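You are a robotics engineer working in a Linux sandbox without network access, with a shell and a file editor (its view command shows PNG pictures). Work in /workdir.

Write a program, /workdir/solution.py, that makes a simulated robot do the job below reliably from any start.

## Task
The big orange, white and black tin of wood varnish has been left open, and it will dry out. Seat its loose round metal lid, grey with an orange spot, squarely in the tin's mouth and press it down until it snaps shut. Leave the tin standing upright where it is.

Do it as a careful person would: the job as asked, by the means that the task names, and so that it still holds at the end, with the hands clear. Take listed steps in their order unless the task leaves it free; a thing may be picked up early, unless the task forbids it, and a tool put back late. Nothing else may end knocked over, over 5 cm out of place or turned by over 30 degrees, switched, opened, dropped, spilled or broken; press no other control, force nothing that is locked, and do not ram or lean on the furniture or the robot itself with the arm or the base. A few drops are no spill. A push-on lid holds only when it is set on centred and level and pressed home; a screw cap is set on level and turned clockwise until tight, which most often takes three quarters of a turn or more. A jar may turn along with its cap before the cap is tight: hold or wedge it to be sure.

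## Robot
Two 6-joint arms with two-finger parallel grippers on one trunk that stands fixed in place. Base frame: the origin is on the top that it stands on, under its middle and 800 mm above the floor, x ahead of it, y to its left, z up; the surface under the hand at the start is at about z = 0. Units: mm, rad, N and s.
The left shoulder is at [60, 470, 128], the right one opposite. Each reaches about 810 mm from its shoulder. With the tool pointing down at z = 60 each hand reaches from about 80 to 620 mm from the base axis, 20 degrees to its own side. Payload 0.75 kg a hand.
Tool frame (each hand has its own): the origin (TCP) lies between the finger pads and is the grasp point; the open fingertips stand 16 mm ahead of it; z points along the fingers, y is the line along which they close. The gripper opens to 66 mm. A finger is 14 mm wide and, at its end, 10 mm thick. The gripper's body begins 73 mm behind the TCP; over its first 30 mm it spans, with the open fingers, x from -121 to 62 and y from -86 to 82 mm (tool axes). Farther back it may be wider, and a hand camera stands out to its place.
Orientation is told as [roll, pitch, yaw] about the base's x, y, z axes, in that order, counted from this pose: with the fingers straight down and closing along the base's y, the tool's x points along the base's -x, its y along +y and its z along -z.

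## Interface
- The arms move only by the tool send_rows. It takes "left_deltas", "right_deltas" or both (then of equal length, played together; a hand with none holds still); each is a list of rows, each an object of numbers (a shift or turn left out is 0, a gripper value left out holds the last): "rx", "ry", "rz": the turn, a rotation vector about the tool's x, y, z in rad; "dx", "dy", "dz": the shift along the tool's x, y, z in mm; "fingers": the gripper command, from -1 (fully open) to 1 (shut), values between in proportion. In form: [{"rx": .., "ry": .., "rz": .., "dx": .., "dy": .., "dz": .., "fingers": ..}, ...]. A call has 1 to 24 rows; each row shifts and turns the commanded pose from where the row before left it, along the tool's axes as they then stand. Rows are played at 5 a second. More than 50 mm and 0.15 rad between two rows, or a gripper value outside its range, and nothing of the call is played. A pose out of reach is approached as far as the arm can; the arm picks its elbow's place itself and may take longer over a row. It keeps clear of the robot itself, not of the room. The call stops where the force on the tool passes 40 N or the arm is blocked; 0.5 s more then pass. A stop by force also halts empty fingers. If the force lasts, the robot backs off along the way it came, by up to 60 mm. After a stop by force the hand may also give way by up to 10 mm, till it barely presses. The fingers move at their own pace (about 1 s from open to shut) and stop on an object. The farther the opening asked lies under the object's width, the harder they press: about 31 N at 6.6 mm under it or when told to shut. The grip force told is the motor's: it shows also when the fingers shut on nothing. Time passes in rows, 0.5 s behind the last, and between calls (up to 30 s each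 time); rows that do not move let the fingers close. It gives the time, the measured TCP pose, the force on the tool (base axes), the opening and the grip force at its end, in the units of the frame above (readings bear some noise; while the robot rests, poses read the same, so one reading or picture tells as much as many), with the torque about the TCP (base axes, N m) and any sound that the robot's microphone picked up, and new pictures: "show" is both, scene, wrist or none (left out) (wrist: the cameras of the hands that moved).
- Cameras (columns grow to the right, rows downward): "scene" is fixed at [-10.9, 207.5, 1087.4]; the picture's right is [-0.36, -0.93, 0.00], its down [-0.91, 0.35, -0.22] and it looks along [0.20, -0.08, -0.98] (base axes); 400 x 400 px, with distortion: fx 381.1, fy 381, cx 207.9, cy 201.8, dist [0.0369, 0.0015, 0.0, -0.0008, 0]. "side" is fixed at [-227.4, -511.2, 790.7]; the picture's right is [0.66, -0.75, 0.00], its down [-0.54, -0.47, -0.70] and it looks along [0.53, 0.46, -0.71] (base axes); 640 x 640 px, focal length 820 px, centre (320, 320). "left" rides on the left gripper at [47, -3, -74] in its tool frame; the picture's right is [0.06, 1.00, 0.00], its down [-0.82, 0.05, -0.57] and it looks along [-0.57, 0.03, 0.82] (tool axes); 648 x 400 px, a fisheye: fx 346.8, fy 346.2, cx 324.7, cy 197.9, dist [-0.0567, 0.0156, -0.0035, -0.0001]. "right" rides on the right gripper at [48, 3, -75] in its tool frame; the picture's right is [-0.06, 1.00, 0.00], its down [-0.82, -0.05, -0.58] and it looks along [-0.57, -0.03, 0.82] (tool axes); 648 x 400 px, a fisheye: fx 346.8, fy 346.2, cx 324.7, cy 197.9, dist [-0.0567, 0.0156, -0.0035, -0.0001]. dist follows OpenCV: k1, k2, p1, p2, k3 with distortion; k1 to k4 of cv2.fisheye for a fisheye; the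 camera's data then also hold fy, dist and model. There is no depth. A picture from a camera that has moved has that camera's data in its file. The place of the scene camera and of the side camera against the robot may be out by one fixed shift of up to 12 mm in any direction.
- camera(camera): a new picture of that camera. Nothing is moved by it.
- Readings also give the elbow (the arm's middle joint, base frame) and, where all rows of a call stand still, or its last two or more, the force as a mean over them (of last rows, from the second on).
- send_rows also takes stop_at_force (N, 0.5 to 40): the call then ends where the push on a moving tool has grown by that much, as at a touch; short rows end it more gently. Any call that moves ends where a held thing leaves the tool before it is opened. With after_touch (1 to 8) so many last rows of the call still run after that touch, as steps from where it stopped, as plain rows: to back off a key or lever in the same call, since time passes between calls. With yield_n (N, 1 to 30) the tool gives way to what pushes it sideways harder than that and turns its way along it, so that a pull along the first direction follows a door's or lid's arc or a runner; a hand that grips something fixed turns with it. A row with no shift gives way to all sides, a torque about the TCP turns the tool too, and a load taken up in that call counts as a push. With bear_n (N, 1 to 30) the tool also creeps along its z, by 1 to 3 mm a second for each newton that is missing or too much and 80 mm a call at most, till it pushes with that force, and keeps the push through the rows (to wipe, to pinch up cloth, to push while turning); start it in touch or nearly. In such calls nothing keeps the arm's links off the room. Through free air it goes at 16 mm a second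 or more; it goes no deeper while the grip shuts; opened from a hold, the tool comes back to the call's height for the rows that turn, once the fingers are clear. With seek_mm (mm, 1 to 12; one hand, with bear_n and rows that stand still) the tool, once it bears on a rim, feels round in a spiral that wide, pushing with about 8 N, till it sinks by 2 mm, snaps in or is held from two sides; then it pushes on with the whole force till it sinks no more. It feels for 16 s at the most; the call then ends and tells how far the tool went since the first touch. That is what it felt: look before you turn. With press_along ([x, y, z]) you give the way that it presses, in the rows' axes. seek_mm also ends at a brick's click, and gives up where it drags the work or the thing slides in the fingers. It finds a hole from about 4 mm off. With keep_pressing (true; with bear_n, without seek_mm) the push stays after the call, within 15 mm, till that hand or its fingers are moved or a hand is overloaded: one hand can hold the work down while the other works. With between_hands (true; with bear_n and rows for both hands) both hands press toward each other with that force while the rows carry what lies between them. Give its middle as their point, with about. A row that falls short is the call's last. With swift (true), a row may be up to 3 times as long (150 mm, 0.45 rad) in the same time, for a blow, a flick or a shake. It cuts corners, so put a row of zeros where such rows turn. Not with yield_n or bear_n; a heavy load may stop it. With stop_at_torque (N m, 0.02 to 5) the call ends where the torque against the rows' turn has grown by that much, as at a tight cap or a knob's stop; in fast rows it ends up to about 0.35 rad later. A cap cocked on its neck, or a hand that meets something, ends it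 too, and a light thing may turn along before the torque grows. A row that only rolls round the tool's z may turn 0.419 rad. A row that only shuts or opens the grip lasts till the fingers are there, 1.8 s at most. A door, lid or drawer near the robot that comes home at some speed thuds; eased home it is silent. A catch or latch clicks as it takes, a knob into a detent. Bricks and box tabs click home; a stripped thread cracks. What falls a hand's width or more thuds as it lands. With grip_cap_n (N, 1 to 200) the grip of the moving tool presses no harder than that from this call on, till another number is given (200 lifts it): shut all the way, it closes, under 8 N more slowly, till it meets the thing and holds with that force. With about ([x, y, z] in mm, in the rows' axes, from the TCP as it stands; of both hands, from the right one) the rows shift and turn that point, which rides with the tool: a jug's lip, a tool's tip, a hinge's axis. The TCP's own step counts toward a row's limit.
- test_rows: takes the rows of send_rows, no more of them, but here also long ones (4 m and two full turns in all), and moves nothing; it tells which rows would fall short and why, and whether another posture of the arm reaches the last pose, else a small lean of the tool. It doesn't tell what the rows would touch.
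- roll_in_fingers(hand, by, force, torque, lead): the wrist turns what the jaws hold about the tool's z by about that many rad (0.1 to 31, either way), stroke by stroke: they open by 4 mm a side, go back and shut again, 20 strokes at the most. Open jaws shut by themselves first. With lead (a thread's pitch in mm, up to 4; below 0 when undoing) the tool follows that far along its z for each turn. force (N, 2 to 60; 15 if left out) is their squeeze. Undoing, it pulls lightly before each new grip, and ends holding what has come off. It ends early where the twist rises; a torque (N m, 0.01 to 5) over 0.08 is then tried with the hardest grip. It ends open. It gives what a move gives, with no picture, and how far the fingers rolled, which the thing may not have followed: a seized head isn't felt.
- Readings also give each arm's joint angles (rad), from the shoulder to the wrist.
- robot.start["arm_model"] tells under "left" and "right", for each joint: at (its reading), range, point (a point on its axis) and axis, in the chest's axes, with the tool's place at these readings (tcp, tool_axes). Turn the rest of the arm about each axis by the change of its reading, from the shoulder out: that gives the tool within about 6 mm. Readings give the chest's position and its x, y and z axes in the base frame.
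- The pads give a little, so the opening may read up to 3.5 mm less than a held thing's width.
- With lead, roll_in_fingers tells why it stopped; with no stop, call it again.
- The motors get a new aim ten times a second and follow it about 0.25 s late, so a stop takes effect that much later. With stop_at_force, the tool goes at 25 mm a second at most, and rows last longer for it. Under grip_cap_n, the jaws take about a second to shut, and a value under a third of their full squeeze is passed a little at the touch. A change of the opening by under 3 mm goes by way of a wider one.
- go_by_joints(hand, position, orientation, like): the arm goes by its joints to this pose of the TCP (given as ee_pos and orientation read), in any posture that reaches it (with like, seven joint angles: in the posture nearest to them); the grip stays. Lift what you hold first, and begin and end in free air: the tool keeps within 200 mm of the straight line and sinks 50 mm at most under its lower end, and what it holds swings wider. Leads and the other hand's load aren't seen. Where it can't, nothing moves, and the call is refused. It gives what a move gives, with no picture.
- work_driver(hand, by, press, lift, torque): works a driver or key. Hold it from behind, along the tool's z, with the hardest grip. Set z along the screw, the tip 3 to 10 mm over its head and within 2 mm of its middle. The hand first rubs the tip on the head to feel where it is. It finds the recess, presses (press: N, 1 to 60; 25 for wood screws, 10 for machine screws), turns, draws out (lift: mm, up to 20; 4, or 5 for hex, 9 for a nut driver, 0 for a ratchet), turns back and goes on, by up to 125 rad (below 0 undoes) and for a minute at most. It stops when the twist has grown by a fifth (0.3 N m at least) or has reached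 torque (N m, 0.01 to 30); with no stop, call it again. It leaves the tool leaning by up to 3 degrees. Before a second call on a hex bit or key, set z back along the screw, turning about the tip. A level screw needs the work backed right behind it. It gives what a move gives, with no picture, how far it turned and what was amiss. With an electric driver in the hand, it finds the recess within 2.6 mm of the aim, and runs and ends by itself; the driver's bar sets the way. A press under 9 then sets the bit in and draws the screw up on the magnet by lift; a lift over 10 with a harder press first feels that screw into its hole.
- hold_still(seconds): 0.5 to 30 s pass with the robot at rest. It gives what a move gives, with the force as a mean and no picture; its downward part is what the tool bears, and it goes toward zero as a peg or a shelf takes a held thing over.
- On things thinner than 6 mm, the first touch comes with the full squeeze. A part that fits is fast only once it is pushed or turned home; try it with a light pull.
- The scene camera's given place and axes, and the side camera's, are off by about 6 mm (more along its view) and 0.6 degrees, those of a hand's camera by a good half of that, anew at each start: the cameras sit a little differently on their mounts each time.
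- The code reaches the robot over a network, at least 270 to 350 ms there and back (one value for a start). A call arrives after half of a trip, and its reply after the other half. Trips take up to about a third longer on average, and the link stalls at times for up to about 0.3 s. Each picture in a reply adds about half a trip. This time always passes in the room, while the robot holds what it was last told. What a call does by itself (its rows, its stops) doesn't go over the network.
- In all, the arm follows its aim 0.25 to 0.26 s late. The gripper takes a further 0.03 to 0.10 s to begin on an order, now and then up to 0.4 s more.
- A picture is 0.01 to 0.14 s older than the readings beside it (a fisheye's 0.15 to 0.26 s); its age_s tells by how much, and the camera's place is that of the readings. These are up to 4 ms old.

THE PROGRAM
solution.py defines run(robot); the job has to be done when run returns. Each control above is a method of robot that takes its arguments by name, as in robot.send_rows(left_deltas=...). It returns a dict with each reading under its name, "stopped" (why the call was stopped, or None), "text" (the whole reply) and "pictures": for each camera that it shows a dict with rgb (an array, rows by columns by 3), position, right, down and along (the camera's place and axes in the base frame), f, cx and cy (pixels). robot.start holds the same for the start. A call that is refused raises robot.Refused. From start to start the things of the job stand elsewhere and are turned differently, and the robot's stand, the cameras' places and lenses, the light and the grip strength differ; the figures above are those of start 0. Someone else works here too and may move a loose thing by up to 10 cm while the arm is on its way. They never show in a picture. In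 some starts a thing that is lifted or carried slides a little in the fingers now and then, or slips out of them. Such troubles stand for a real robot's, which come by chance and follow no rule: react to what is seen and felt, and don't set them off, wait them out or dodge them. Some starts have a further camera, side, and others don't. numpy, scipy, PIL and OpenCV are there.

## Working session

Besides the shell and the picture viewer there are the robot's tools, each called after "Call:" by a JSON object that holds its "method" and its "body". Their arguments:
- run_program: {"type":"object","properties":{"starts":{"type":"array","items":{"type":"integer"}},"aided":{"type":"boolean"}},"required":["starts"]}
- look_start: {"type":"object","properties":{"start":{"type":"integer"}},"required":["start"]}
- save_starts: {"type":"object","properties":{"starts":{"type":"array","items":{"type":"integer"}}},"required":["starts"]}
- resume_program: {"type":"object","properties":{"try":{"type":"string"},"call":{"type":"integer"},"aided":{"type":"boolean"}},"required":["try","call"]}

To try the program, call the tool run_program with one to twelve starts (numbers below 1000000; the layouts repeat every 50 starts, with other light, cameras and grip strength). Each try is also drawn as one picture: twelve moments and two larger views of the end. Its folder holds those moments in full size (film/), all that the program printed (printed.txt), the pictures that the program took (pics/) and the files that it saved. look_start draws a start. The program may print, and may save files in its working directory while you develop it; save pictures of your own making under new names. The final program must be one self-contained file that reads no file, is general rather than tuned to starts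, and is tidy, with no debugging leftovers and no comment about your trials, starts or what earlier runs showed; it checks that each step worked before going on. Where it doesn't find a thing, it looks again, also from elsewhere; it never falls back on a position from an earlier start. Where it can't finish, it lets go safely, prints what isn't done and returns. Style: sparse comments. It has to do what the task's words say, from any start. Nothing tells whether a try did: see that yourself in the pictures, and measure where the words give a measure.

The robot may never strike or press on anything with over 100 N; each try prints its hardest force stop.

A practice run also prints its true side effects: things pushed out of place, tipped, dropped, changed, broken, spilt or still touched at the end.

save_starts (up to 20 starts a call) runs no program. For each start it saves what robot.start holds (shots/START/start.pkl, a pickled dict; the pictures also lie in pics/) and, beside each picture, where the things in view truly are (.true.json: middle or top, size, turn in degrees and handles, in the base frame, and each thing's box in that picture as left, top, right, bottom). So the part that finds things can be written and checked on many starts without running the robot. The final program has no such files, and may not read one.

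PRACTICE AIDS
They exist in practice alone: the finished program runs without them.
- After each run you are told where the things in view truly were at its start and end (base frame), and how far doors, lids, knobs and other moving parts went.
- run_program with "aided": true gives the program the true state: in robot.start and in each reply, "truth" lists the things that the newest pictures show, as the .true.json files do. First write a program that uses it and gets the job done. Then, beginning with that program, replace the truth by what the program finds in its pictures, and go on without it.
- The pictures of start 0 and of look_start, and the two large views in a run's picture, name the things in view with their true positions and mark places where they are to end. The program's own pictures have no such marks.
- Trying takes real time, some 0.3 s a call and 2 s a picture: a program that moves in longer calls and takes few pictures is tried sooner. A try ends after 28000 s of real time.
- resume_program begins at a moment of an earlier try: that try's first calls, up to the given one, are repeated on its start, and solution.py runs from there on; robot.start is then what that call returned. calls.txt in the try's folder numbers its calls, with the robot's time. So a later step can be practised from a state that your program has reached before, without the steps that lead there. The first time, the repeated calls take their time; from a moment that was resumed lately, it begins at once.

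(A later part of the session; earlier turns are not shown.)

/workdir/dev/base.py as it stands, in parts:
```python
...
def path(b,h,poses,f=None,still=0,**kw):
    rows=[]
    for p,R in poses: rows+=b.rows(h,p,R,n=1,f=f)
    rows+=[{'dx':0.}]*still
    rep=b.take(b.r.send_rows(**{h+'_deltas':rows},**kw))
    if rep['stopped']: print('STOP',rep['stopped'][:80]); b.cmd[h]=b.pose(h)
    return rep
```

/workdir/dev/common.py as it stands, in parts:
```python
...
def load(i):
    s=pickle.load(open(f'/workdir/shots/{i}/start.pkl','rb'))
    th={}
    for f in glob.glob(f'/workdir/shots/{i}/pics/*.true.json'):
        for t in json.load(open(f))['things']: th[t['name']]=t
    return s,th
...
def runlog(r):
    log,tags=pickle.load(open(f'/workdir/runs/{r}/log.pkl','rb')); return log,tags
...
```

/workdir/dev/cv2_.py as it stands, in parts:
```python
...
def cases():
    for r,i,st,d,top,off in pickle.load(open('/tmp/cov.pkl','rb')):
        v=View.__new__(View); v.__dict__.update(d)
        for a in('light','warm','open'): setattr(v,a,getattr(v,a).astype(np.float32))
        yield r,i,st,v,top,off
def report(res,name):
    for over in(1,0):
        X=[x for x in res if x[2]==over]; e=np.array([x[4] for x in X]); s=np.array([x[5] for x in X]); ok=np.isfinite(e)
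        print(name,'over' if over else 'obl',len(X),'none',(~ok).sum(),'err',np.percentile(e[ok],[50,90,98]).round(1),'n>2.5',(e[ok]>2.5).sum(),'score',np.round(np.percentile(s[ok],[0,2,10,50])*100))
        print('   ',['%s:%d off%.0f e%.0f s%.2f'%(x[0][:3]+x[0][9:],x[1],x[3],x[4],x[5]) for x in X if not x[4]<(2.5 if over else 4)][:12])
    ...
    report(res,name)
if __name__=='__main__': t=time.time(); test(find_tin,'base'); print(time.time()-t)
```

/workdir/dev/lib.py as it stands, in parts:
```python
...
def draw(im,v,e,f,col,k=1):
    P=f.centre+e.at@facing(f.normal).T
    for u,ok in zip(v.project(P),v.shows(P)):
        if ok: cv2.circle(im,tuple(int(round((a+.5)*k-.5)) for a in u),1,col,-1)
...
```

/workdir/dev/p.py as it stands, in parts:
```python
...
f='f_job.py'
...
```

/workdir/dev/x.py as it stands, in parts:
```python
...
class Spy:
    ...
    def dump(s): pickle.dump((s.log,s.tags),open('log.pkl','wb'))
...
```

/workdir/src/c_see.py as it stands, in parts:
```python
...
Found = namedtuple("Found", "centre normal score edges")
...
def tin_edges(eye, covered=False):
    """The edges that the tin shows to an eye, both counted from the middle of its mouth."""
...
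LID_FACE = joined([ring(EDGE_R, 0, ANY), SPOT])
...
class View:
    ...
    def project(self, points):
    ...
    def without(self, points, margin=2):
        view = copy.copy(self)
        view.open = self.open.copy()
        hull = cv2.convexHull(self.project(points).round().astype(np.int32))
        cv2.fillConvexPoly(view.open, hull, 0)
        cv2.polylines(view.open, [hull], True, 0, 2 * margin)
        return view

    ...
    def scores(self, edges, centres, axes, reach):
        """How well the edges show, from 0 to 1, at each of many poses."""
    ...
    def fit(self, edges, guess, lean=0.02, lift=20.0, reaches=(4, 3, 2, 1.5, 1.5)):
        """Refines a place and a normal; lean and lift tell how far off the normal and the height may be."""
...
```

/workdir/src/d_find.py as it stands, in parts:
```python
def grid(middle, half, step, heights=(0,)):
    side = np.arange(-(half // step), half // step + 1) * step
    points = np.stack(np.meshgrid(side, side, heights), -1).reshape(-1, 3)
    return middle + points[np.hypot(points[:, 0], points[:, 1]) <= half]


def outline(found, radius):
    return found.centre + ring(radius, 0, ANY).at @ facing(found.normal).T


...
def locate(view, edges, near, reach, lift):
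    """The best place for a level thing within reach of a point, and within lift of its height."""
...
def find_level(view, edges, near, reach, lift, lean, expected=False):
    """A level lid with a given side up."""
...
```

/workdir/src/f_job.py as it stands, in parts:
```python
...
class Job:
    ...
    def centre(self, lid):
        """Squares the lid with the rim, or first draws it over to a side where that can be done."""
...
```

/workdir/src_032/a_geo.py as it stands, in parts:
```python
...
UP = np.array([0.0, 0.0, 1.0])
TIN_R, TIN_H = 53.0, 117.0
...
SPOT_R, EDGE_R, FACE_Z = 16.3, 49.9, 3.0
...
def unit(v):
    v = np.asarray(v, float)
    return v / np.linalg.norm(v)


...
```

```bash
cd /workdir && cat src/f_job.py
```

```text
def tin_room(points, top):
    """How far the nearest of some points is from the tin."""
    points = points.reshape(-1, 3) - top
    return np.maximum(np.hypot(points[:, 0], points[:, 1]) - TIN_R, points[:, 2]).min()


def held_at(point, place, R):
    """The pose that has a point of the tool at a place."""
    return place - R @ point, R


class Lever:
    """Poses for raising a flat lid about its foot, the edge that rests against the tin."""

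    WIDTH = 48.0
    OUTER, BETWEEN, INNER = WIDTH / 2 + TIP_T, 0.0, -WIDTH / 2
    SPAN = 2 * LID_R

    def __init__(self, tin, toward, side):
        self.toward, self.side = toward, side
        self.foot = flat(tin) - toward * (TIN_R + 0.5)

    def pose(self, rise, lean, reach=SPAN, part=OUTER, push=0.0):
        R = frame(tipped(self.toward, lean), self.side * np.cross(UP, self.toward))
        place = self.foot + self.toward * push + reach * tipped(-self.toward, 90 + rise)
        return held_at(TIP + [0, self.side * part, 0], place, R)

    def arc(self, rises):
        """The outer corner of one finger pushes all the way, so that the lid stays clamped."""
        knots = [0, 2, 15, 30, 45, 60]
        columns = [-4, -4, -4, -4, 5, 25], [104, 104, 104, 104, 103, 102], [7, 9, 14, 18, 19, 19]
        poses = []
        for rise in rises:
            lean, reach, push = (np.interp(rise, knots, column) for column in columns)
            poses.append(self.pose(rise, lean, reach, push=push))
        return poses

    def outline(self):
        return [self.pose(0, -4, self.SPAN + 15), self.pose(45, 5, push=19), self.pose(82, 48, push=15),
                self.pose(48, 44, self.SPAN - 22, self.INNER, 15)]

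    def corner(self, pose, part=OUTER):
        return pose[0] + pose[1] @ (TIP + [0, self.side * part, 0]) - self.foot


class Job:
    BITE = 22.0  # how far the fingers reach in over the lid's edge
    PINCH = 24.0
    IN_PLACE = 8.0

    def __init__(self, robot):
        self.robot = robot
        self.arm, self.idle = Hand(robot, "right"), Hand(robot, "left")
        self.dice = np.random.default_rng(0)
        self.setbacks = self.drags = self.presses = self.returns = 0
        self.tin = self.home = self.hint = self.doubted = self.taken_at = None
        self.tables, self.tried = [], []
        self.scene_shift, self.astray = np.zeros(3), np.zeros(3)
        self.squared = self.pressed = self.shut = False
        self.nudged = 0  # how far the hand may have moved the tin since the last look
        self.spot_side = 1

    def room(self, points):
        return min((table.room(points) for table in self.tables), default=np.inf)

    def cost(self, poses, width):
        cost = self.arm.strain(poses, width)
        if np.isfinite(cost):
            points = self.arm.points(poses, width).reshape(-1, 3)
            cost += max(0, 20 - self.room(points[points[:, 2] < 20])) / 4
            cost += max(0, 10 - self.room(points[points[:, 2] < 60])) / 8
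        return cost + 0.1 * np.linalg.norm(self.arm.ik(*poses[0]) - self.arm.aim)

    def best(self, plans, purpose):
        """The cheapest of some (cost, plan) pairs; after setbacks the choice varies."""
        plans = [(cost + 0.15 * self.setbacks * self.dice.random(), plan) for cost, plan in plans if np.isfinite(cost)]
        if not plans:
            raise Setback(f"no way to {purpose}")
        return min(plans, key=lambda pair: pair[0])[1]

    def scene(self):
        return View(self.robot.camera(camera="scene")["pictures"]["scene"], self.scene_shift)

    def look(self, target, sights, across=None):
        """Looks at a place along one of some (direction, distance) lines, the first being the best."""
        plans = []
        for rank, (direction, distance) in enumerate(sights):
            for roll in np.radians(np.arange(0, 360, 20)):
                pose = self.arm.aimed(target, direction, distance, roll)
                askew = 0 if across is None else abs(heading(roll) @ across) / 50
                plans.append((self.cost([pose], MAX_OPEN) + askew + 0.7 * rank, pose))
        if not any(np.isfinite(cost) for cost, _ in plans):
            return None
        self.arm.travel(*self.best(plans, "look"), width=MAX_OPEN, wait=2, show="wrist")
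        return self.arm.view()

    def look_down(self, place, other=None):
        """Looks from above at a place, or at two."""
        other = place if other is None else other
        sights = [(-UP, 300), (-UP, 250), (tipped(unit(flat(place - self.arm.shoulder)), 20), 280)]
        view = self.look(flat(place + other) / 2 + UP * 60, sights, flat(other - place))
        if not view:
            raise Setback("no way to look from above")
        return view

    def look_from(self, azimuth, aside=0, slants=(35, 25)):
        sights = [(tipped(-heading(azimuth), slant), distance) for slant in slants for distance in (280, 230)]
        return self.look(flat(self.tin) + heading(azimuth) * aside + UP * 70, sights)

    def note_tin(self, centre):
        """A move that the robot can't have caused gives the tin a new home."""
        centre = flat(centre) + UP * TIN_H
        if self.home is not None and apart(centre, self.tin) > 10 + self.nudged:
            self.home = self.home + centre - self.tin
        self.tin, self.nudged = centre, 0

    def scan(self):
        """With the hand out of the way, finds the tin, a hint of the lid and the bare table."""
        self.arm.travel(*self.arm.rest())
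        view, middle = self.scene(), np.array([250, -100, TIN_H])
        tin = find_tin(view, middle, 400, 1, 0.01, False)[0] or find_tin(view, middle, 400, 1, 0.01)[0]
        places = [np.array([x, y, TIN_H]) for x in (170, 380) for y in (-250, -70, 110)]
        while not tin and places:
            place = places.pop(0)
            tin = find_tin(self.look_down(place), place, 160, 36, 0.1)[0]
        if not tin:
            raise Setback("the tin is nowhere to be seen")
        self.note_tin(tin.centre)
        lid = find_lying(view, self.tin, 320, 1, 0.01)
        self.hint = lid.centre if lid else None
        self.tables[:1] = [Table(view, self.tin, lid)]

    def prepare(self):
        """Clears the other hand away, and calibrates the working arm on the tin."""
        arm = self.arm
        self.idle.travel(*self.idle.rest())
        self.scan()
        covered = bool(find_tin(self.look_down(self.tin), self.tin, 66, 36, 0.1)[1])
        replies = [arm.reply]
        for azimuth in np.radians([75, 15, -45, 135, 45, 105]) * np.sign(arm.shoulder[1]):
            if len(replies) < 4 and self.look_from(azimuth):
                replies.append(arm.reply)
        arm.find_mount(replies)
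        tin = self.tin
        for lift, lean in ((36, 0.1), (12, 0.04), (12, 0.03)):
            tin, spread = arm.find_offsets(replies, tin, covered, lift, lean)
        if spread > 4 + self.setbacks:
            raise Setback("the looks at the tin don't agree")
        self.scene_shift = self.scene_shift + tin - self.tin
        self.hint = None if self.hint is None else self.hint + tin - self.tin
        self.tables[0].view.eye = self.tables[0].view.eye + tin - self.tin
        self.tin, self.home = tin, tin - self.astray

    def change_hands(self, reach):
        """Hands the work over if the tin is beyond a reach, and nearer to the other arm."""
        if apart(self.tin, self.arm.shoulder) < max(reach, apart(self.tin, self.idle.shoulder) + 10):
            return False
        self.arm, self.idle = self.idle, self.arm
        self.astray, self.home = self.tin - self.home, None
        return True

    def survey(self):
        """A fresh look at the tin and the lid. Returns the lid."""
        lid = self.find_from_above()
        if not lid:
            self.scan()
            lid = self.find_from_above() or self.look_around()
        if not lid:
            raise Setback("the lid is nowhere to be seen")
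        self.hint = lid.centre
        return lid

    def find_from_above(self):
        view = self.look_down(self.tin, self.hint)
        tin, lid = find_tin(view, self.tin, 110, 12, 0.04)
        if not tin:
            return None
        self.note_tin(tin.centre)
        if not lid:
            lid = find_lying(view, tin.centre, 300, 12, 0.02)
            if lid:
                self.tables.append(Table(view, tin.centre, lid, 15))
        return lid and lid._replace(centre=flat(lid.centre) + UP * (FACE_Z + TIN_H * is_on_tin(lid)))

    def find_from_side(self, azimuth):
        view = self.look_from(azimuth, 45, (35, 25, 15, 5))
        if not view:
            return None
        tin = find_tin(view, self.tin, 25, 12, 0.04, False)[0]
        top = tin.centre if tin and abs(tin.centre[2] - TIN_H) < 8 else self.tin
        lid = find_leaning(view, top, LID_FACE) or find_lying(view, top, 300, 12, 0.02)
        lid = lid or find_leaning(view, top, LEANING_BACK)
        return lid and lid._replace(centre=lid.centre + self.tin - top)

    def look_around(self):
        for azimuth in np.radians([-20, 50, -85, 115, -150]):
            lid = self.find_from_side(azimuth)
            if lid and is_leaning(lid):
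                return self.find_from_side(bearing(lid.normal)) or lid
            if lid:
                self.hint = lid.centre
                return self.find_from_above()
        return None

    def tin_moved(self):
        tin = find_tin(self.scene(), self.tin, 110, 1, 0.01, False)[0]
        return bool(tin) and apart(tin.centre, self.tin) > 15

    def look_close(self, lid, pose, width):
        """Finds the lid from the posture that will touch it. A doubt calls for a fresh look, once for each place."""
        self.arm.travel(*pose, width=width, wait=2, show="wrist")
        found = find_again(self.arm.view(), lid)
        doubt = not found or apart(found.centre, lid.centre) > 12 or (lid.centre[2] < 20 and self.tin_moved())
        if doubt and (self.doubted is None or apart(self.doubted, lid.centre) > 4):
            self.doubted = lid.centre
            raise Setback("the close look doesn't show things where they were")
        self.doubted = None
        return found or lid

    def levers(self, azimuth):
        for side in (1, -1):
            lever = Lever(self.tin, -heading(azimuth), side)
            yield self.cost(lever.outline(), Lever.WIDTH), lever

    def round_tin(self, lid, azimuth):
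        """The way for a flat lid's middle to a place next to the tin."""
        start, away = bearing(lid.centre - self.tin), apart(lid.centre, self.tin)
        swing = wrapped(azimuth - start)
        steps = np.linspace(0, 1, int((abs(swing) * 130 + abs(away - 110)) / 8) + 2)
        bulge = min(1, abs(swing)) * max(0, 130 - away)
        return [flat(self.tin) + heading(start + swing * s) * (away + (110 - away) * s + bulge * np.sin(np.pi * s))
                for s in steps], swing

    def take_flat(self, lid):
        """Raises the lid where it lies if that is a good place for it, or else draws it to one."""
        start, away = bearing(lid.centre - self.tin), apart(lid.centre, self.tin)
        plans = []
        for azimuth in start + np.radians(np.arange(-170, 180, 10)):
            way, swing = self.round_tin(lid, azimuth)
            cost, lever = min(self.levers(azimuth), key=lambda pair: pair[0])
            cost += sum(np.clip(2.5 - 6 * apart(lever.toward, other), 0, 2) for other in self.tried)
            ready = abs(swing) < 0.01 and away < 122
            if not ready:
                room = self.room(np.array(way[1:])) - LID_R
                cost += 1 + abs(swing) + np.clip(8 - room, 0, 30) / 6
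            plans.append((cost, (ready, lever, way)))
        ready, lever, way = self.best(plans, "raise the lid")
        if ready:
            self.raise_flat(lid, lever)
        else:
            self.drag(lid, [place + UP * LID_T for place in way])

    def drag(self, lid, way):
        """Presses the shut fingers on the lid and draws it along a way."""
        arm, plans = self.arm, []
        outs = [unit(flat(place - self.tin)) for place in way]
        for lean in (0, 12, 24):
            for roll in np.radians(np.arange(0, 360, 30)):
                turns = [frame(tipped(-out, lean), turn(UP * roll) @ out) for out in outs]
                poses = [held_at(TIP, place, R) for place, R in zip(way, turns)]
                poses = [(p + UP * (LID_T - low), R) for (p, R), low in zip(poses, arm.points(poses, 0)[..., 2].min(1))]
                if tin_room(arm.points(poses, 0), self.tin) > 12:
                    plans.append((self.cost(poses[::4] + poses[-1:], 0) + lean / 40, poses))
        poses = self.best(plans, "draw the lid along")
        fix = self.land(lid, *poses[0], 3)
        self.drags += 1
        fix = fix - UP * arm.stride() * min(1 + 0.6 * self.drags, 2.5)
        arm.follow([(p + fix, R) for p, R in poses], touching=True)
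        arm.shift(UP * 30, step=10)
        self.hint = way[-1]

    def land(self, lid, p, R, force):
        """Presses the shut fingers on the lid with some force. Returns how far that is from the planned place."""
        fix = self.look_close(lid, (p - R[:, 2] * 120, R), 0).centre - lid.centre
        self.arm.move(p + fix + UP * 9, step=7)
        self.nudged = 35
        self.arm.bear_down(self.arm.touch_down(25) + force)
        return self.arm.goal()[0] - p

    def raise_flat(self, lid, lever):
        """Swings the lid up against the tin, lets it sink back onto the other finger and grips it."""
        arm = self.arm
        landing = apart(lid.centre, self.tin) - TIN_R + LID_R + 8
        p, R = lever.pose(0, -4, landing)
        fix = self.look_close(lid, (p + UP * 85 + lever.toward * 30, R), Lever.WIDTH).centre - lid.centre
        lever.foot = lever.foot + fix
        arm.move(p + fix + UP * 40, R, step=10)
        arm.move(p + fix + UP * 9, R, step=7)
        arm.touch_down(20)
        arm.relax()
        lever.foot[2] += lever.corner(arm.pose())[2]
        self.tried.append(lever.toward)
        self.nudged = 35
        arm.move(*lever.arc([0])[0], step=4, touching=True)
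        arm.follow(lever.arc(np.interp(np.arange(1, 13), [0, 4, 8, 12], [0, 2, 15, 30])), touching=True)
        corner = lever.corner(arm.pose())
        slid = corner @ lever.toward + np.sqrt(Lever.SPAN ** 2 - corner[2] ** 2) + 1.5
        arm.follow(lever.arc(np.linspace(32.5, 60, 12)), touching=True)
        lever.foot = lever.foot + lever.toward * slid
        reach = min(np.linalg.norm(lever.corner(arm.pose())), Lever.SPAN) - 2.5
        arm.follow([lever.pose(60 + 22 * s, 25 + 21 * s, reach) for s in np.arange(1, 9) / 8])
        for _ in range(2):
            arm.move(*lever.pose(65, 48, Lever.SPAN + 1, Lever.BETWEEN), step=4, wait=1)
        arm.move(*lever.pose(48, 44, Lever.SPAN - self.BITE, Lever.INNER), step=5)
        arm.move(*lever.pose(48, 42, Lever.SPAN - self.BITE, Lever.BETWEEN), step=5, width=0, wait=4, touching=True)
        self.lift(UP * 40 - lever.toward * 30, lever.side if lid.edges is LID_FACE else -lever.side,
                  TIP + [0, 0, LID_R - self.BITE])

    def pinch(self, lid, top, side, flip, entry, pitch, splay):
        """Poses to look at a leaning lid, to start, to meet its edge and to grip it; and its middle in the hand."""
        level = unit(np.cross(UP, lid.normal))
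        edge, back = (side * level * np.cos(a) + np.cross(lid.normal, level) * np.sin(a)
                      for a in np.radians([entry, pitch]))
        z = -back * np.cos(np.radians(splay)) - lid.normal * np.sin(np.radians(splay))
        R = frame(z, flip * np.cross(lid.normal, back))
        p = lid.centre + edge * LID_R + lid.normal * 3 - R @ TIP
        grip = p + z * self.BITE
        ease = np.clip(3 - tin_room(grip + hand_points(self.PINCH) @ R.T, top), 0, 12) * 1.3
        reach = self.BITE * back - LID_R * edge
        poses = [(p - z * 30 + lid.normal * 75, R), (p - z * 20, R), (p, R), (grip + lid.normal * ease, R)]
        return poses, TIP + [reach @ R[:, 0], 0, -reach @ back], ease

    def take_leaning(self, lid):
        """Pinches a leaning lid by its side, where the tin curves away behind it."""
        arm, plans = self.arm, []
        for plan in itertools.product((1, -1), (1, -1), (20, 30, 40), (40, 50, 60, 70), (0, 10, 20)):
            poses, _, ease = self.pinch(lid, self.tin, *plan)
            entry, pitch, splay = plan[2:]
            room = tin_room(arm.points(poses[2:3], self.PINCH), self.tin)
            if room > 2 and pitch - entry <= 40 and arm.points(poses, self.PINCH)[..., 2].min() > 30:
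                cost = max(0, 7 - room) / 3 + ease / 6 + splay / 20 + (pitch - entry) / 40
                plans.append((cost + self.cost(poses, self.PINCH), plan))
        plan = self.best(plans, "pinch the lid")
        found = self.look_close(lid, self.pinch(lid, self.tin, *plan)[0][0], self.PINCH)
        (_, start, edge, grip), middle, _ = self.pinch(found, self.tin + found.centre - lid.centre, *plan)
        arm.move(start[0] - start[1][:, 2] * 10, start[1], step=15)
        arm.move(*start, step=5)
        self.nudged = 35
        arm.follow(arm.line(*edge, step=6) + arm.line(*grip, step=5, start=edge), touching=True)
        arm.grip(0)
        side = np.sign(grip[1][:, 1] @ lid.normal)
        self.lift(UP * 25 + flat(lid.normal) * 30, side if lid.edges is LID_FACE else -side, middle)

    def lift(self, by, spot_side, middle):
        self.taken_at = self.arm.goal()
        self.arm.shift(by, step=8, wait=1)
        if not self.arm.holds():
            raise Setback("the fingers didn't get the lid")
        self.spot_side = spot_side
        self.arm.load = middle + ring(LID_R, 0, ANY).at[:, [0, 2, 1]]

    def lay_pose(self, top, out, pitch):
        """Holds the lid just over the rim, as near the middle as the lower finger allows."""
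        z = tipped(-out, 90 - pitch)
        R = frame(z, self.spot_side * np.cross(UP, z))
        middle = self.arm.load.mean(0)
        jut, edge = unit(flat(R @ (TIP - middle))), (self.arm.load - middle) @ R.T
        fingers = np.vstack([hand_points(width) for width in (4, 20, 36)]) @ R.T
        for offset in range(10, 46):
            over_rim = np.linalg.norm(edge + jut * offset, axis=1) > MOUTH_R - 3
            p = top + jut * offset + UP * (LID_T / 2 + 2.5 - edge[over_rim, 2].min()) - R @ middle
            if tin_room(p + fingers, top) > 10:
                break
        return p, R

    def lay(self):
        """Lays the held lid on the tin, spot up and jutting out toward the hand."""
        arm, plans = self.arm, []
        for azimuth in np.radians(np.arange(0, 360, 15)):
            for pitch in (13, 17, 21):
                p, R = self.lay_pose(self.tin, heading(azimuth), pitch)
                hover = arm.fk(arm.nearest(p + heading(azimuth) * 60 + UP * 110 + R[:, 0] * 17, R, 0.05))
                cost = self.cost([hover, (p, R)], 54) + pitch / 8
                if np.isfinite(cost):
                    cost += self.awkward(p + R @ arm.load.mean(0) - self.tin) / 2
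                    plans.append((cost, (hover, heading(azimuth), pitch)))
        hover, out, pitch = self.best(plans, "lay the lid on")
        arm.travel(*hover, wait=2, show="wrist")
        p, R = arm.pose()
        tin = find_tin(arm.view().without(p + arm.load @ R.T, 6), self.tin, 120, 12, 0.04, False)[0]
        if not tin:
            self.scan()
        if not tin or not arm.holds():
            raise Setback("the tin isn't where it was" if arm.holds() else "the lid has slipped out")
        self.note_tin(tin.centre)
        p, R = self.lay_pose(tin.centre, out, pitch)
        arm.move(p + UP * 30, R, step=15)
        self.nudged, self.squared, self.hint = 35, False, None
        for _ in range(3):
            arm.move(p + UP * 12, step=6)
            arm.move(p, step=4, wait=1, touching=True)
            height = arm.pose()[0][2]
            arm.grip(20)
            if arm.pose()[0][2] < height + 2.5:
                return self.let_go(out)
            arm.grip(0)  # the lower finger met the rim
            arm.shift(UP * 12, step=6, touching=True)
            p = p + out * 7
        raise Setback("the rim is in the fingers' way")

    def let_go(self, out):
        self.arm.load = self.arm.load[:0]
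        for width in (36, 52):
            self.arm.grip(width)
        self.arm.shift(out * 40, step=8)

    def stroke(self, penalty, start, end, width):
        return penalty + self.cost([(start[0] + UP * 45, start[1]), start, end], width), (start, end)

    def push(self, lid, start, end, width):
        """Pushes from one pose to another, at the height of the rim."""
        arm, (p, R), end = self.arm, start, end[0]
        fix = self.look_close(lid, held_at(TIP, lid.centre + UP * 110, R), width).centre - lid.centre
        arm.move(p + fix + UP * 45, R, step=20)
        arm.move(p + fix, step=10)
        self.nudged, self.hint = apart(p, end), None
        ahead = unit(end - p)
        arm.move(end + fix, step=3, wait=1, touching=True)
        arm.shift(ahead * np.clip(arm.lag() @ ahead, 0, 8), step=3, wait=1, touching=True)
        arm.shift(-ahead * 18, step=4)

    def squarings(self, jut):
        """Strokes in which the open fingers push a jutting lid until both meet the tin."""
        meet, clear = np.sqrt(TIN_R ** 2 - (MAX_OPEN / 2) ** 2), np.hypot(*jut[:2]) + 14
        for swerve, (flip, lead) in itertools.product((0, -0.3, 0.3, -0.6, 0.6), ((1, -2.0), (-1, 12.0))):
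            out = heading(bearing(jut) + swerve)
            p, R = held_at([lead, 0, TIP_Z], self.tin + out * meet - UP * 11, frame(-UP, flip * out))
            start, end = p + (out - UP / 6) * clear, p - (out - UP / 6) * 4  # rising, so as not to press the lid yet
            yield self.stroke(4 * abs(swerve) + 0.7 * (flip < 0), (start, R), (end, R), MAX_OPEN)

    def awkward(self, jut):
        return min(6, *(cost for cost, _ in self.squarings(jut)))

    def centre(self, lid):
        """Squares the lid with the rim, or first draws it over to a side where that can be done."""
        jut = flat(lid.centre - self.tin)
        self.squared = self.awkward(jut) < 6
        if self.squared:
            return self.push(lid, *self.best(self.squarings(jut), "centre the lid"), MAX_OPEN)
        way = min((heading(angle) * 14 for angle in np.arange(12) * np.pi / 6), key=self.awkward) - jut
        self.land(lid, *self.upright(self.tin - way / 2 + UP * FACE_Z), 3)
        self.arm.shift(way - UP, step=5, touching=True)
        self.arm.shift(UP * 35, step=6)

    def upright(self, place):
        poses = [held_at(TIP, place, frame(-UP, heading(roll))) for roll in np.arange(12) * np.pi / 6]
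        return self.best([(self.cost([pose], 0), pose) for pose in poses], "press on the lid")

    def press(self, lid):
        """Presses the lid home. With no snap heard, wipes over it: the next look shows if it is still loose."""
        arm = self.arm
        self.land(lid, *self.upright(lid.centre), min(18 + 4 * self.presses, 28))
        arm.follow([], wait=3)
        self.presses += 1
        if "snap" not in arm.heard:
            start = arm.pose()[0]
            while apart(arm.pose()[0], start) < 10:
                if apart(arm.goal()[0], start) > 30:
                    raise Setback("the fingers are stuck on the lid")
                arm.shift(heading(0) * 6, step=2, touching=True)
        self.pressed = True
        arm.shift(UP * 35, step=6)

    def put_back(self, lid):
        """The shut fingers slide the tin back to where it stood."""
        way, plans = self.home - self.tin, []
        for swerve, roll, lean in itertools.product((0, -0.35, 0.35, -0.7, 0.7), np.arange(4) * np.pi / 2, (0, 12)):
            ahead = heading(bearing(way) + swerve)
            R = frame(tipped(-ahead, lean), turn(UP * roll) @ ahead)
            p, R = held_at(TIP, self.tin - ahead * (TIN_R + 6 + lean / 4) - UP * 14, R)
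            start, end = p - ahead * 17, p + ahead * (way @ ahead)
            plans.append(self.stroke(5 * abs(swerve) + lean / 12, (start, R), (end, R), 0))
        self.returns += 1
        self.push(lid, *self.best(plans, "slide the tin back"), 0)

    def step(self):
        """Does the next thing that the job needs. Returns True when nothing is left to do."""
        if self.home is None:
            self.prepare()
        if self.carries():
            self.lay()
            return False
        lid = self.survey()
        offset = apart(lid.centre, self.tin)
        self.shut = self.pressed = self.pressed and is_on_tin(lid) and offset < 5
        if self.change_hands(480 if is_on_tin(lid) else 600):
            return False
        if not is_on_tin(lid):
            self.take_leaning(lid) if is_leaning(lid) else self.take_flat(lid)
        elif not self.shut and offset > (2.5 if self.squared else 1.5):
            self.centre(lid)
        elif not self.shut:
            self.press(lid)
        elif apart(self.tin, self.home) > self.IN_PLACE and self.returns < 5:
            self.put_back(lid)
        else:
            return True
        return False

    def carries(self):
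        if not self.arm.holds():
            self.arm.load = self.arm.load[:0]
        return len(self.arm.load) > 0

    def back_off(self):
        if self.arm.lacking(self.arm.goal()) > 5:
            self.arm.shift(-self.arm.goal()[1][:, 2] * 35 + UP * 8, step=8, touching=True)

    def withdraw(self):
        """Puts the lid back if it is still in the fingers, and takes the hand away."""
        if self.carries():
            p, R = self.taken_at
            self.arm.travel(p, R)
            self.arm.grip(20)
            self.let_go(-R[:, 2])
        self.arm.travel(*self.arm.rest())

    def attempt(self, action):
        try:
            return action()
        except Setback as setback:
            print(f"Setback: {setback}")
            self.setbacks += 1
            if action != self.back_off:
                self.attempt(self.back_off)
            return False

    def do(self):
        for _ in range(30):
            if self.attempt(self.step) or self.setbacks > 7:
                break
        self.attempt(self.withdraw)
        astray = np.linalg.norm(self.astray if self.home is None else self.tin - self.home)
        print("The lid is shut." if self.shut else "Not done: the lid is not shut on the tin.")
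        if astray > self.IN_PLACE:
            print(f"Not done: the tin stands about {astray:.0f} mm from where it stood.")


def run(robot):
    Job(robot).do()
```

```bash
cd /workdir && cat src/b_arm.py src/e_hand.py; cat dev/lib.py dev/b.sh
```

```text
def block(xs, ys, zs):
    axes = [np.linspace(a, b, int((b - a) / 25) + 2) for a, b in (xs, ys, zs)]
    return np.stack(np.meshgrid(*axes), -1).reshape(-1, 3)


HAND_BODY = np.vstack([
    block((-38, 38), (-86, 86), (-100, -73)),
    block((35, 62), (-14, 14), (-90, -62)),
    block((-121, -40), (-25, 25), (-140, -85)),
    block((-35, 35), (-35, 35), (-260, -100)),
])


def hand_points(width):
    fingers = [(x, side * y, TIP_Z - d)
               for d in (0, 8, 16, 28, 42, 57, 75) for side in (-1, 1)
               for x in (-2 - 0.17 * d, TIP_X, 9 + 0.33 * d)
               for y in (width / 2, width / 2 + TIP_T + 0.47 * min(d, 57))]
    return np.vstack([fingers, HAND_BODY])


class Arm:
    """One arm: its kinematics, and moves that allow for the lag of its joints."""

    PLAY = np.array([3.5, 17.5, 9.0, 4.0, 5.0, 4.5]) / 1000
    LOW = np.array([-2.9, -1.55, -1.2, -2.98, 0.15, -2.98])
    HIGH = np.array([2.9, 1.35, 1.25, 2.98, 2.16, 2.98])
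    FLANGE = np.array([[0.0, 0, 1], [0, 1, 0], [-1, 0, 0]])

    def __init__(self, robot, side):
        self.robot, self.side, self.reply = robot, side, robot.start
        model = robot.start["arm_model"][side]
        joints = np.array(model["point"])
        self.shoulder = joints[1] + robot.start["chest position"]
        self.upper = np.linalg.norm(joints[3] - joints[1])
        self.fore = np.linalg.norm(joints[5] - joints[3])
        self.hand = np.linalg.norm(model["tcp"] - joints[5])
        self.offset = np.zeros(6)  # the true joint angles less those read
        self.bias = np.zeros(6)
        self.width = MAX_OPEN
        self.heard = ""
        self.anchor()

    def anchor(self):
        self.sent = self.told(self.reply)
        self.aim = self.joints()
        self.slack = np.zeros(6)

    def read(self, name):
        return self.reply[f"{self.side}_{name}"]

    def told(self, reply):
        R = Rotation.from_euler("xyz", reply[f"{self.side}_orientation"]).as_matrix()
        return np.array(reply[f"{self.side}_ee_pos"], float), R @ np.diag([-1.0, 1, -1])

    def joints(self, reply=None):
        return self.ik(*self.told(reply or self.reply)) + self.offset

    def pose(self, reply=None):
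        return self.fk(self.joints(reply))

    def goal(self):
        return self.fk(self.aim)

    def links(self, q):
        swing = turn([0, 0, q[0]])
        elbow = self.shoulder + swing @ turn([0, q[1], 0])[:, 2] * self.upper
        fore = swing @ turn([0, q[1] + q[2], 0])
        R = fore @ Rotation.from_euler("XYX", q[3:]).as_matrix() @ self.FLANGE
        return elbow, elbow + fore[:, 0] * self.fore, R

    def fk(self, q):
        _, wrist, R = self.links(q)
        return wrist + R[:, 2] * self.hand, R

    def ik(self, p, R):
        a, b = self.upper, self.fore
        w = p - R[:, 2] * self.hand - self.shoulder
        d = np.clip(np.linalg.norm(w), 20, a + b - 0.01)
        q0 = bearing(w)
        q1 = np.arctan2(np.hypot(w[0], w[1]), w[2]) - np.arccos((a * a + d * d - b * b) / (2 * a * d))
        q2 = np.arcsin((a * a + b * b - d * d) / (2 * a * b))
        G = (turn([0, 0, q0]) @ turn([0, q1 + q2, 0])).T @ R @ self.FLANGE.T
        bend = np.arccos(np.clip(G[0, 0], -1, 1))
        return np.array([q0, q1, q2, np.arctan2(G[1, 0], -G[2, 0]), bend, np.arctan2(G[0, 1], G[0, 2])])

    def margin(self, q):
        both = np.array([q, q - self.offset])
        return min((both - self.LOW).min(), (self.HIGH - both).min())

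    def nearest(self, p, R, spare=0.0, like=0.0):
        """The joints for a pose; where they run out, the tool tilts instead."""
        low, high = self.LOW + self.offset.clip(0) + spare, self.HIGH + self.offset.clip(None, 0) - spare
        for _ in range(6):
            q = np.clip(like + wrapped(self.ik(p, R) - like), low, high)
            R = self.fk(q)[1]
        return q

    def rows_to(self, p, R):
        q = self.nearest(p, R, like=self.aim)
        self.slack = np.clip(self.slack + (q - self.aim) / 0.0005, -1, 1)
        self.aim = q
        p, R = self.fk(q - self.offset + self.PLAY * self.slack + self.bias)
        p0, R0 = self.sent
        spin = turn_of(R0.T @ R)
        n = int(max(np.linalg.norm(p - p0) / 49, np.linalg.norm(spin) / 0.148)) + 1
        self.sent = p, R
        rows = []
        for k in range(n):
            step = np.r_[(R0 @ turn(spin * k / n)).T @ (p - p0) / n, spin / n]
            rows.append(dict(zip(("dx", "dy", "dz", "rx", "ry", "rz"), map(float, step))))
        return rows

    def follow(self, poses, width=None, wait=0, touching=False, show=None, **options):
        """Plays poses, one a row. Moves in free air teach the bias of the joints."""
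        rows = [row for p, R in poses for row in self.rows_to(p, R)]
        rows += [{"dx": 0.0} for _ in range(wait)]
        if width is not None:
            self.width = width
            rows[0]["fingers"] = float(1 - 2 * width / MAX_OPEN)
        while rows:
            part, rows = rows[:24], rows[24:]
            if show and not rows:
                options["show"] = show
            try:
                self.reply = self.robot.send_rows(**{f"{self.side}_deltas": part}, **options)
            except self.robot.Refused as refusal:
                self.anchor()
                raise Setback(f"a move was refused: {refusal}")
            self.heard += str(self.reply.get("heard") or "")
            if self.reply["stopped"] or "out of reach" in self.reply["text"]:
                self.anchor()
                raise Setback(f"the arm was stopped: {self.reply['stopped'] or 'out of reach'}")
        if poses and not touching:
            self.bias = np.clip(self.bias + 0.7 * (self.aim - self.joints()), -0.03, 0.03)

    def line(self, p, R=None, step=30.0, start=None):
        p0, R0 = start or self.goal()
        spin = turn_of(R0.T @ (R0 if R is None else R))
        n = int(max(np.linalg.norm(p - p0) / step, np.linalg.norm(spin) / min(0.12, step / 100))) + 1
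        return [(p0 + (p - p0) * k / n, R0 @ turn(spin * k / n)) for k in range(1, n + 1)]

    def move(self, p, R=None, step=30.0, **options):
        self.follow(self.line(np.asarray(p, float), R, step), **options)

    def shift(self, by, step=30.0, **options):
        self.move(self.goal()[0] + by, None, step, **options)

    def grip(self, width, **options):
        rows = int(abs(width - self.read("opening")) / 13) + 3
        self.follow([], width=width, wait=rows, **options)

    def lag(self):
        return self.goal()[0] - self.pose()[0]

    def stride(self):
        """A step down that adds a few newtons to a touch, by how much the arm gives in this posture."""
        elbow, wrist, _ = self.links(self.aim)
        levers = [apart(self.goal()[0], joint) for joint in (self.shoulder, elbow, wrist)]
        return float(np.clip(np.square(levers) @ (2.8 / np.array([265e3, 227e3, 37e3])), 1.0, 2.1))

    def touch_down(self, reach):
        """Sinks in short steps until the tool rests on something. Returns the force read before that."""
        stride, lags, forces = self.stride(), [self.lag()[2]], [self.read("ft_force")[2]]
        for _ in range(int(reach / stride)):
            self.shift(-UP * stride, touching=True)
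            lags.append(self.lag()[2])
            forces.append(self.read("ft_force")[2])
            unloaded, held_up = np.median(forces[:-1]), max(lags) - lags[-1] > 1.25 * stride
            if forces[-1] - unloaded > (3 if held_up else 7):
                return unloaded
        raise Setback("the fingers found nothing under them")

    def bear_down(self, force):
        """Sinks on in short steps until the force reads that high."""
        for _ in range(16):
            if self.read("ft_force")[2] > force:
                return
            self.shift(-UP * 0.7 * self.stride(), touching=True)

    def relax(self):
        """Makes the place that the tool has come to its goal."""
        self.aim = self.ik(self.pose()[0], self.goal()[1])


class Hand(Arm):
    """An arm with its camera, which picks its own poses and ways around the tin."""

    CAMERA = np.array([48.0, 3.0, -75.0])
    SIGHT = frame([-np.sin(0.28), 0, np.cos(0.28)], [1, 0, 0])

    def __init__(self, robot, side):
        super().__init__(robot, side)
        self.mount = np.zeros(3)
        self.load = np.zeros((0, 3))

    def points(self, poses, width):
        shape = np.vstack([hand_points(width), self.load])
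        return np.array([p + shape @ R.T for p, R in poses])

    def strain(self, poses, width, least=0.03):
        """How near some poses come to the joints' ends and to the robot itself; infinite if too near."""
        joints = np.array([self.ik(p, R) for p, R in poses])
        margin = min(map(self.margin, joints))
        if margin < least or np.abs(np.diff(joints, axis=0)).max(initial=0) > 2:
            return np.inf
        x, y, z = self.points(poses, width).reshape(-1, 3).T
        post = np.hypot(x + POST_SLANT * np.maximum(z - 100, 0), y) - np.interp(z, (65, 110), (POST_R, 22))
        gap = min(post.min(), np.hypot(x - self.shoulder[0], y - self.shoulder[1]).min() - 80)
        return np.inf if gap < 15 else 5 * max(0, 0.4 - margin) + max(0, 50 - gap) / 25

    def lacking(self, pose):
        return max(0, SAFE_Z - self.points([pose], MAX_OPEN)[..., 2].min())

    def raised(self, p, R):
        return p + UP * self.lacking((p, R)), R

    def sweep(self, p, R):
        """The way to a pose by the joints, over the top of the things on the table."""
        goal, way = self.nearest(p, R), []
        for s in np.linspace(0, 1, int(np.linalg.norm(goal - self.aim) / 0.11) + 2)[1:]:
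            q = self.aim + (goal - self.aim) * s
            for _ in range(3):
                q[:3] += (self.ik(*self.raised(*self.fk(q))) - q)[:3] * 0.7
            way.append(self.fk(q))
        return way

    def travel(self, p, R, width=None, **options):
        if self.lacking(self.goal()) > 5:
            self.move(*self.raised(*self.goal()), step=20)
        above = self.raised(p, R)
        if not np.isfinite(self.strain(self.sweep(*above), self.width, -0.1)):
            self.follow(self.sweep(*self.rest()))
        self.follow(self.sweep(*above) + self.line(p, R, 12, above), width, **options)

    def rest(self):
        return self.shoulder + [250, -20 * np.sign(self.shoulder[1]), 180], frame(-UP, [-1, 0, 0])

    def aimed(self, target, direction, distance, roll):
        R = frame(direction, heading(roll)) @ self.SIGHT.T
        return target - direction * distance - R @ self.CAMERA, R

    def holds(self):
        return self.width == 0 and 1.2 < self.read("opening") < 9

    def view(self, reply=None):
        reply = reply or self.reply
        (p0, R0), (p, R) = self.told(reply), self.pose(reply)
        view = View(reply["pictures"][self.side], p - R @ R0.T @ p0 + R @ self.mount, R @ R0.T)
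        half = reply[f"{self.side}_opening"] / 2
        finger = [(x, half + y, TIP_Z - d)
                  for d in (0, 45) for x in (-2 - 0.17 * d, 9 + 0.33 * d) for y in (0, 2 + 0.55 * d)]
        for part in (np.array(finger), block((-20, 18), (half, half + 70), (-60, -42))):
            for side in (-1, 1):
                view = view.without(p + part * [1, side, 1] @ R.T, 4)
        return view

    def find_mount(self, replies):
        """Where the camera truly sits, from where it sees the fingertips."""
        shifts = []
        for reply in replies:
            p, R = self.told(reply)
            view = View(reply["pictures"][self.side], -R.T @ p, R.T)
            edges = finger_edges(reply[f"{self.side}_opening"])
            rough = view.search(edges, grid(np.zeros(3), 11, 1, np.arange(-10.5, 11, 1.5)), reach=0.8)
            tips = view.fit(edges, rough, 1e-4, reaches=(1.2, 0.8, 0.6, 0.6))
            if tips.score > 0.75:
                shifts.append(-tips.centre)
        if shifts:
            self.mount = np.median(shifts, 0)

    def find_offsets(self, replies, near, covered, lift, lean):
        """Fits the joints' offsets to several looks at the tin. Returns the tin's place, and their spread in mm."""
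        marks = []
        for reply in replies:
            view, (p, R) = self.view(reply), self.pose(reply)
            for k, found in enumerate(find_tin(view, near, 30 + lift, lift, lean, covered)):
                if found and found.score > 0.5:
                    ray = unit(found.centre - view.eye)
                    marks.append((k, self.joints(reply) - self.offset, (found.centre - p) @ R, found.normal @ R, ray))
        if len(marks) < 2:
            raise Setback("the hand's camera doesn't find the tin")

        def misses(x):
            out = []
            for k, q, centre, normal, ray in marks:
                p, R = self.fk(q + x[:6])
                miss = p + R @ centre - np.r_[x[6 + 2 * k:8 + 2 * k], TIN_H + k * FACE_Z]
                out += [(miss - ray * (miss @ ray) / 2) / 2, (R @ normal)[:2] / (0.06 if ray[2] < -0.92 else 0.02)]
            return np.concatenate(out)

        def errors(x):
            out, likely = misses(x), [0.02, 0.02, 0.02, 0.06, 0.04, 0.06]
            return np.r_[out / (1 + out ** 2 / 2) ** 0.25, x[:6] / likely, (x[6:8] - x[8:]) / 100]

        x = least_squares(errors, np.r_[self.offset, near[:2], near[:2]], x_scale="jac").x
        self.aim = self.aim + x[:6] - self.offset
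        self.offset = x[:6]
        spread = np.sort(2 * np.linalg.norm(misses(x).reshape(-1, 5)[:, :3], axis=1))
        return np.r_[x[6:8], TIN_H], spread[-1 - len(marks) // 4]



from common import *
import time
for f in sorted(glob.glob('../src/[a-z]_*.py')): exec(open(f).read())
np.set_printoptions(precision=1, suppress=True, linewidth=200)
STARTS=(1,4,6,13,16,19,24,25,44,49)
class Rb:
    def __init__(s,start): s.start=start
def draw(im,v,e,f,col,k=1):
    P=f.centre+e.at@facing(f.normal).T
    for u,ok in zip(v.project(P),v.shows(P)):
        if ok: cv2.circle(im,tuple(int(round((a+.5)*k-.5)) for a in u),1,col,-1)
def lidnormal(t,tin):
    if t['tilt']<5 or t['tilt']>175: return UP
    u=unit(flat(np.array(t['centre'])-tin)); a=np.radians(t['tilt']); return u*np.sin(a)+UP*np.cos(a)
def replay(r):
    log,tags=runlog(r); return log,tags
def hand_at(log,st):
    H=Hand(Rb(log[0]),'right'); H.offset,H.mount=st[0],st[1]; return H
def pics(log,a=0,b=None):
    return [i for i in range(a,(b or len(log)-1)+1) if 'right' in (log[i].get('pictures') or {})]
#!/bin/bash
# b.sh [extra dev files]: builds solution.py from src/ plus dev extras
cd /workdir/dev; cat ../src/[a-z]_*.py "$@" > /workdir/solution.py; python3 -m py_compile /workdir/solution.py
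```

```bash
cd /workdir/dev && cat > cv3.py <<'EOF'
from lib import *
import pickle,lib,os
from cv2_ import cases,report
if not os.path.exists('/tmp/covlid.pkl'):
    out={}
    for r,i,st,v,top,off in cases():
        lid=find_level(v,LID_FACE,top+UP*FACE_Z,110+TIN_R,12,0.04)
        out[r,i]=None if not lid else (lid.centre,lid.normal,lid.score)
    pickle.dump(out,open('/tmp/covlid.pkl','wb'))
LIDS=pickle.load(open('/tmp/covlid.pkl','rb'))
def test(fn,name):
    res=[];t=time.time()
    for r,i,st,v,top,off in cases():
        if not LIDS[r,i]: continue
        lid=Found(*LIDS[r,i],LID_FACE)
        tin=fn(v,lid,0.04)
        e=np.linalg.norm((lid.centre-tin.centre)[:2]-off) if tin else np.nan
        res.append((r,i,int(unit(v.eye-top)[2]>0.93),np.linalg.norm(off),e,tin.score if tin else 0))
    report(res,name); print('   time',round(time.time()-t))
    return res
def base(view,lid,lean):
    view = view.without(outline(lid, EDGE_R + 0.5), 1)
    under = lid.centre - UP * FACE_Z
    tin = locate(view, tin_edges(view.eye - under, True), under, TIN_R + 8, 0)._replace(normal=lid.normal)
    tin=view.fit(tin_edges(view.eye - tin.centre, True), tin, lean/2, 0.75)
    return tin if tin.score>0.4 else None
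def multi(view,lid,lean,step=2.5,reach=2,n=3,mask=0.5):
    view = view.without(outline(lid, EDGE_R + mask), 1)
    under = lid.centre - UP * FACE_Z
    edges=tin_edges(view.eye - under, True)
    places=grid(under,TIN_R+8,step)
    sc=view.scores(edges,places,np.eye(3)[None],reach)
    tins=[]
    for _ in range(n):
        c=places[sc.argmax()]; sc[np.linalg.norm(places-c,axis=1)<8]=-9
        tins.append(view.fit(tin_edges(view.eye - c, True), Found(c,lid.normal,0,edges), lean/2, 0.75,reaches=(2.5,2,1.5,1.5)))
    tin=max(tins,key=lambda f:f.score)
    return tin if tin.score>0.4 else None
if __name__=='__main__':
    test(base,'base'); test(multi,'multi')
EOF
time python3 cv3.py
```

```text
base over 297 none 4 err [0.7 1.3 4.2] n>2.5 11 score [46. 78. 83. 90.]
    ['027101:34 off30 enan s0.00', '027101:37 off30 e4 s0.85', '029145:52 off33 e4 s0.82', '03163:45 off30 e3 s0.88', '03164:35 off28 e4 s0.84', '03172:4 off28 enan s0.00', '03175:37 off31 e5 s0.84', '0331:60 off33 e4 s0.77', '03314:35 off19 e5 s0.81', '03314:39 off19 e5 s0.82', '034101:34 off32 enan s0.00', '034101:37 off32 enan s0.00']
base obl 30 none 0 err [ 3.2 11.1 35. ] n>2.5 23 score [42. 46. 55. 75.]
    ['027106:5 off50 e7 s0.69', '027130:57 off32 e36 s0.42', '027130:59 off32 e8 s0.63', '029132:59 off33 e9 s0.69', '029133:61 off34 e34 s0.49', '029149:5 off45 e5 s0.77', '03172:5 off28 e5 s0.58', '03194:5 off8 e4 s0.55', '03199:5 off45 e5 s0.74', '03335:68 off31 e17 s0.50', '034105:45 off33 e10 s0.75']
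   time 21
multi over 297 none 0 err [0.7 1.3 2.7] n>2.5 8 score [44. 79. 84. 91.]
    ['027101:37 off30 e4 s0.85', '03163:45 off30 e3 s0.89', '03314:35 off19 e5 s0.82', '03314:39 off19 e5 s0.82', '034101:34 off32 e4 s0.86', '034101:54 off28 e4 s0.85', '034101:62 off7 e4 s0.90', '034113:67 off36 e3 s0.86']
multi obl 30 none 0 err [2.7 5.1 5.9] n>2.5 18 score [55. 55. 69. 80.]
    ['027106:5 off50 e4 s0.73', '029149:5 off45 e5 s0.77', '03172:5 off28 e5 s0.55', '03194:5 off8 e4 s0.56', '03199:5 off45 e5 s0.73', '03199:6 off45 e7 s0.76']
   time 53
real	3m6.842s
user	2m57.189s
sys	0m16.302s
```

```bash
cd /workdir/dev && cat > cv4.py <<'EOF'
from cv3 import *
want=[('034_start101',34),('034_start101',62),('034_start101',54),('033_start14',35),('031_start72',4),('031_start63',45),('034_start113',67),('027_start101',37)]
tiles=[]
for r,i,st,v,top,off in cases():
    if (r,i) not in want: continue
    lid=Found(*LIDS[r,i],LID_FACE); tin=multi(v,lid,0.04)
    log,tags=runlog(r); rgb=list(log[i]['pictures'].values())[0]['rgb']
    k=3; im=cv2.resize(rgb,None,fx=k,fy=k,interpolation=cv2.INTER_CUBIC)
    vv=v.without(outline(lid,EDGE_R+.5),1)
    draw(im,vv,tin.edges,tin,(0,255,0),k); draw(im,v,LID_FACE,lid,(0,0,255),k)
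    true=tin._replace(centre=lid.centre-np.r_[off,FACE_Z]); draw(im,vv,tin.edges,true,(255,0,255),k)
    c=(v.project(tin.centre[None])[0]*k).astype(int)
    im=np.pad(im,((300,300),(300,300),(0,0)))[c[1]+300-260:c[1]+300+260,c[0]+300-260:c[0]+300+260]
    tiles.append(im); print(r,i,(lid.centre-tin.centre),off,round(tin.score,2),lid.normal*100,tin.normal*100,np.linalg.norm(v.eye-tin.centre).round())
while len(tiles)<8: tiles.append(tiles[0]*0)
cv2.imwrite('../v.png',np.vstack([np.hstack(tiles[:4]),np.hstack(tiles[4:])])[...,::-1])
EOF
rm -f ../v.png; python3 cv4.py
```

```text
027_start101 37 [-23.6  12.1   2.9] [-27.  14.] 0.85 [  0.4   0.5 100. ] [  0.5   0.3 100. ] 250.0
031_start63 45 [ -8.6 -28.4   3.2] [ -6. -29.] 0.89 [  0.3  -0.4 100. ] [ -0.1  -0.4 100. ] 244.0
031_start72 4 [23.4 17.7  3. ] [22. 17.] 0.56 [ -0.4  -0.9 100. ] [ -0.3  -0.8 100. ] 237.0
033_start14 35 [-11.1   9.1   3.1] [-14.  13.] 0.82 [ -0.2  -0.4 100. ] [ -0.1  -0.4 100. ] 250.0
034_start101 34 [-17.2  22.1   3.1] [-20.  25.] 0.86 [  0.3   0.  100. ] [  0.3  -0.1 100. ] 253.0
034_start101 54 [-3.3 24.4  3.1] [-5. 28.] 0.85 [ -0.1   0.4 100. ] [  0.3   0.2 100. ] 249.0
034_start101 62 [0.2 2.5 3. ] [0. 7.] 0.9 [  0.1   0.3 100. ] [  0.2   0.1 100. ] 249.0
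034_start113 67 [-16.6 -32.6   3.1] [-14. -33.] 0.86 [  1.2  -0.6 100. ] [  0.9  -0.7 100. ] 237.0
```

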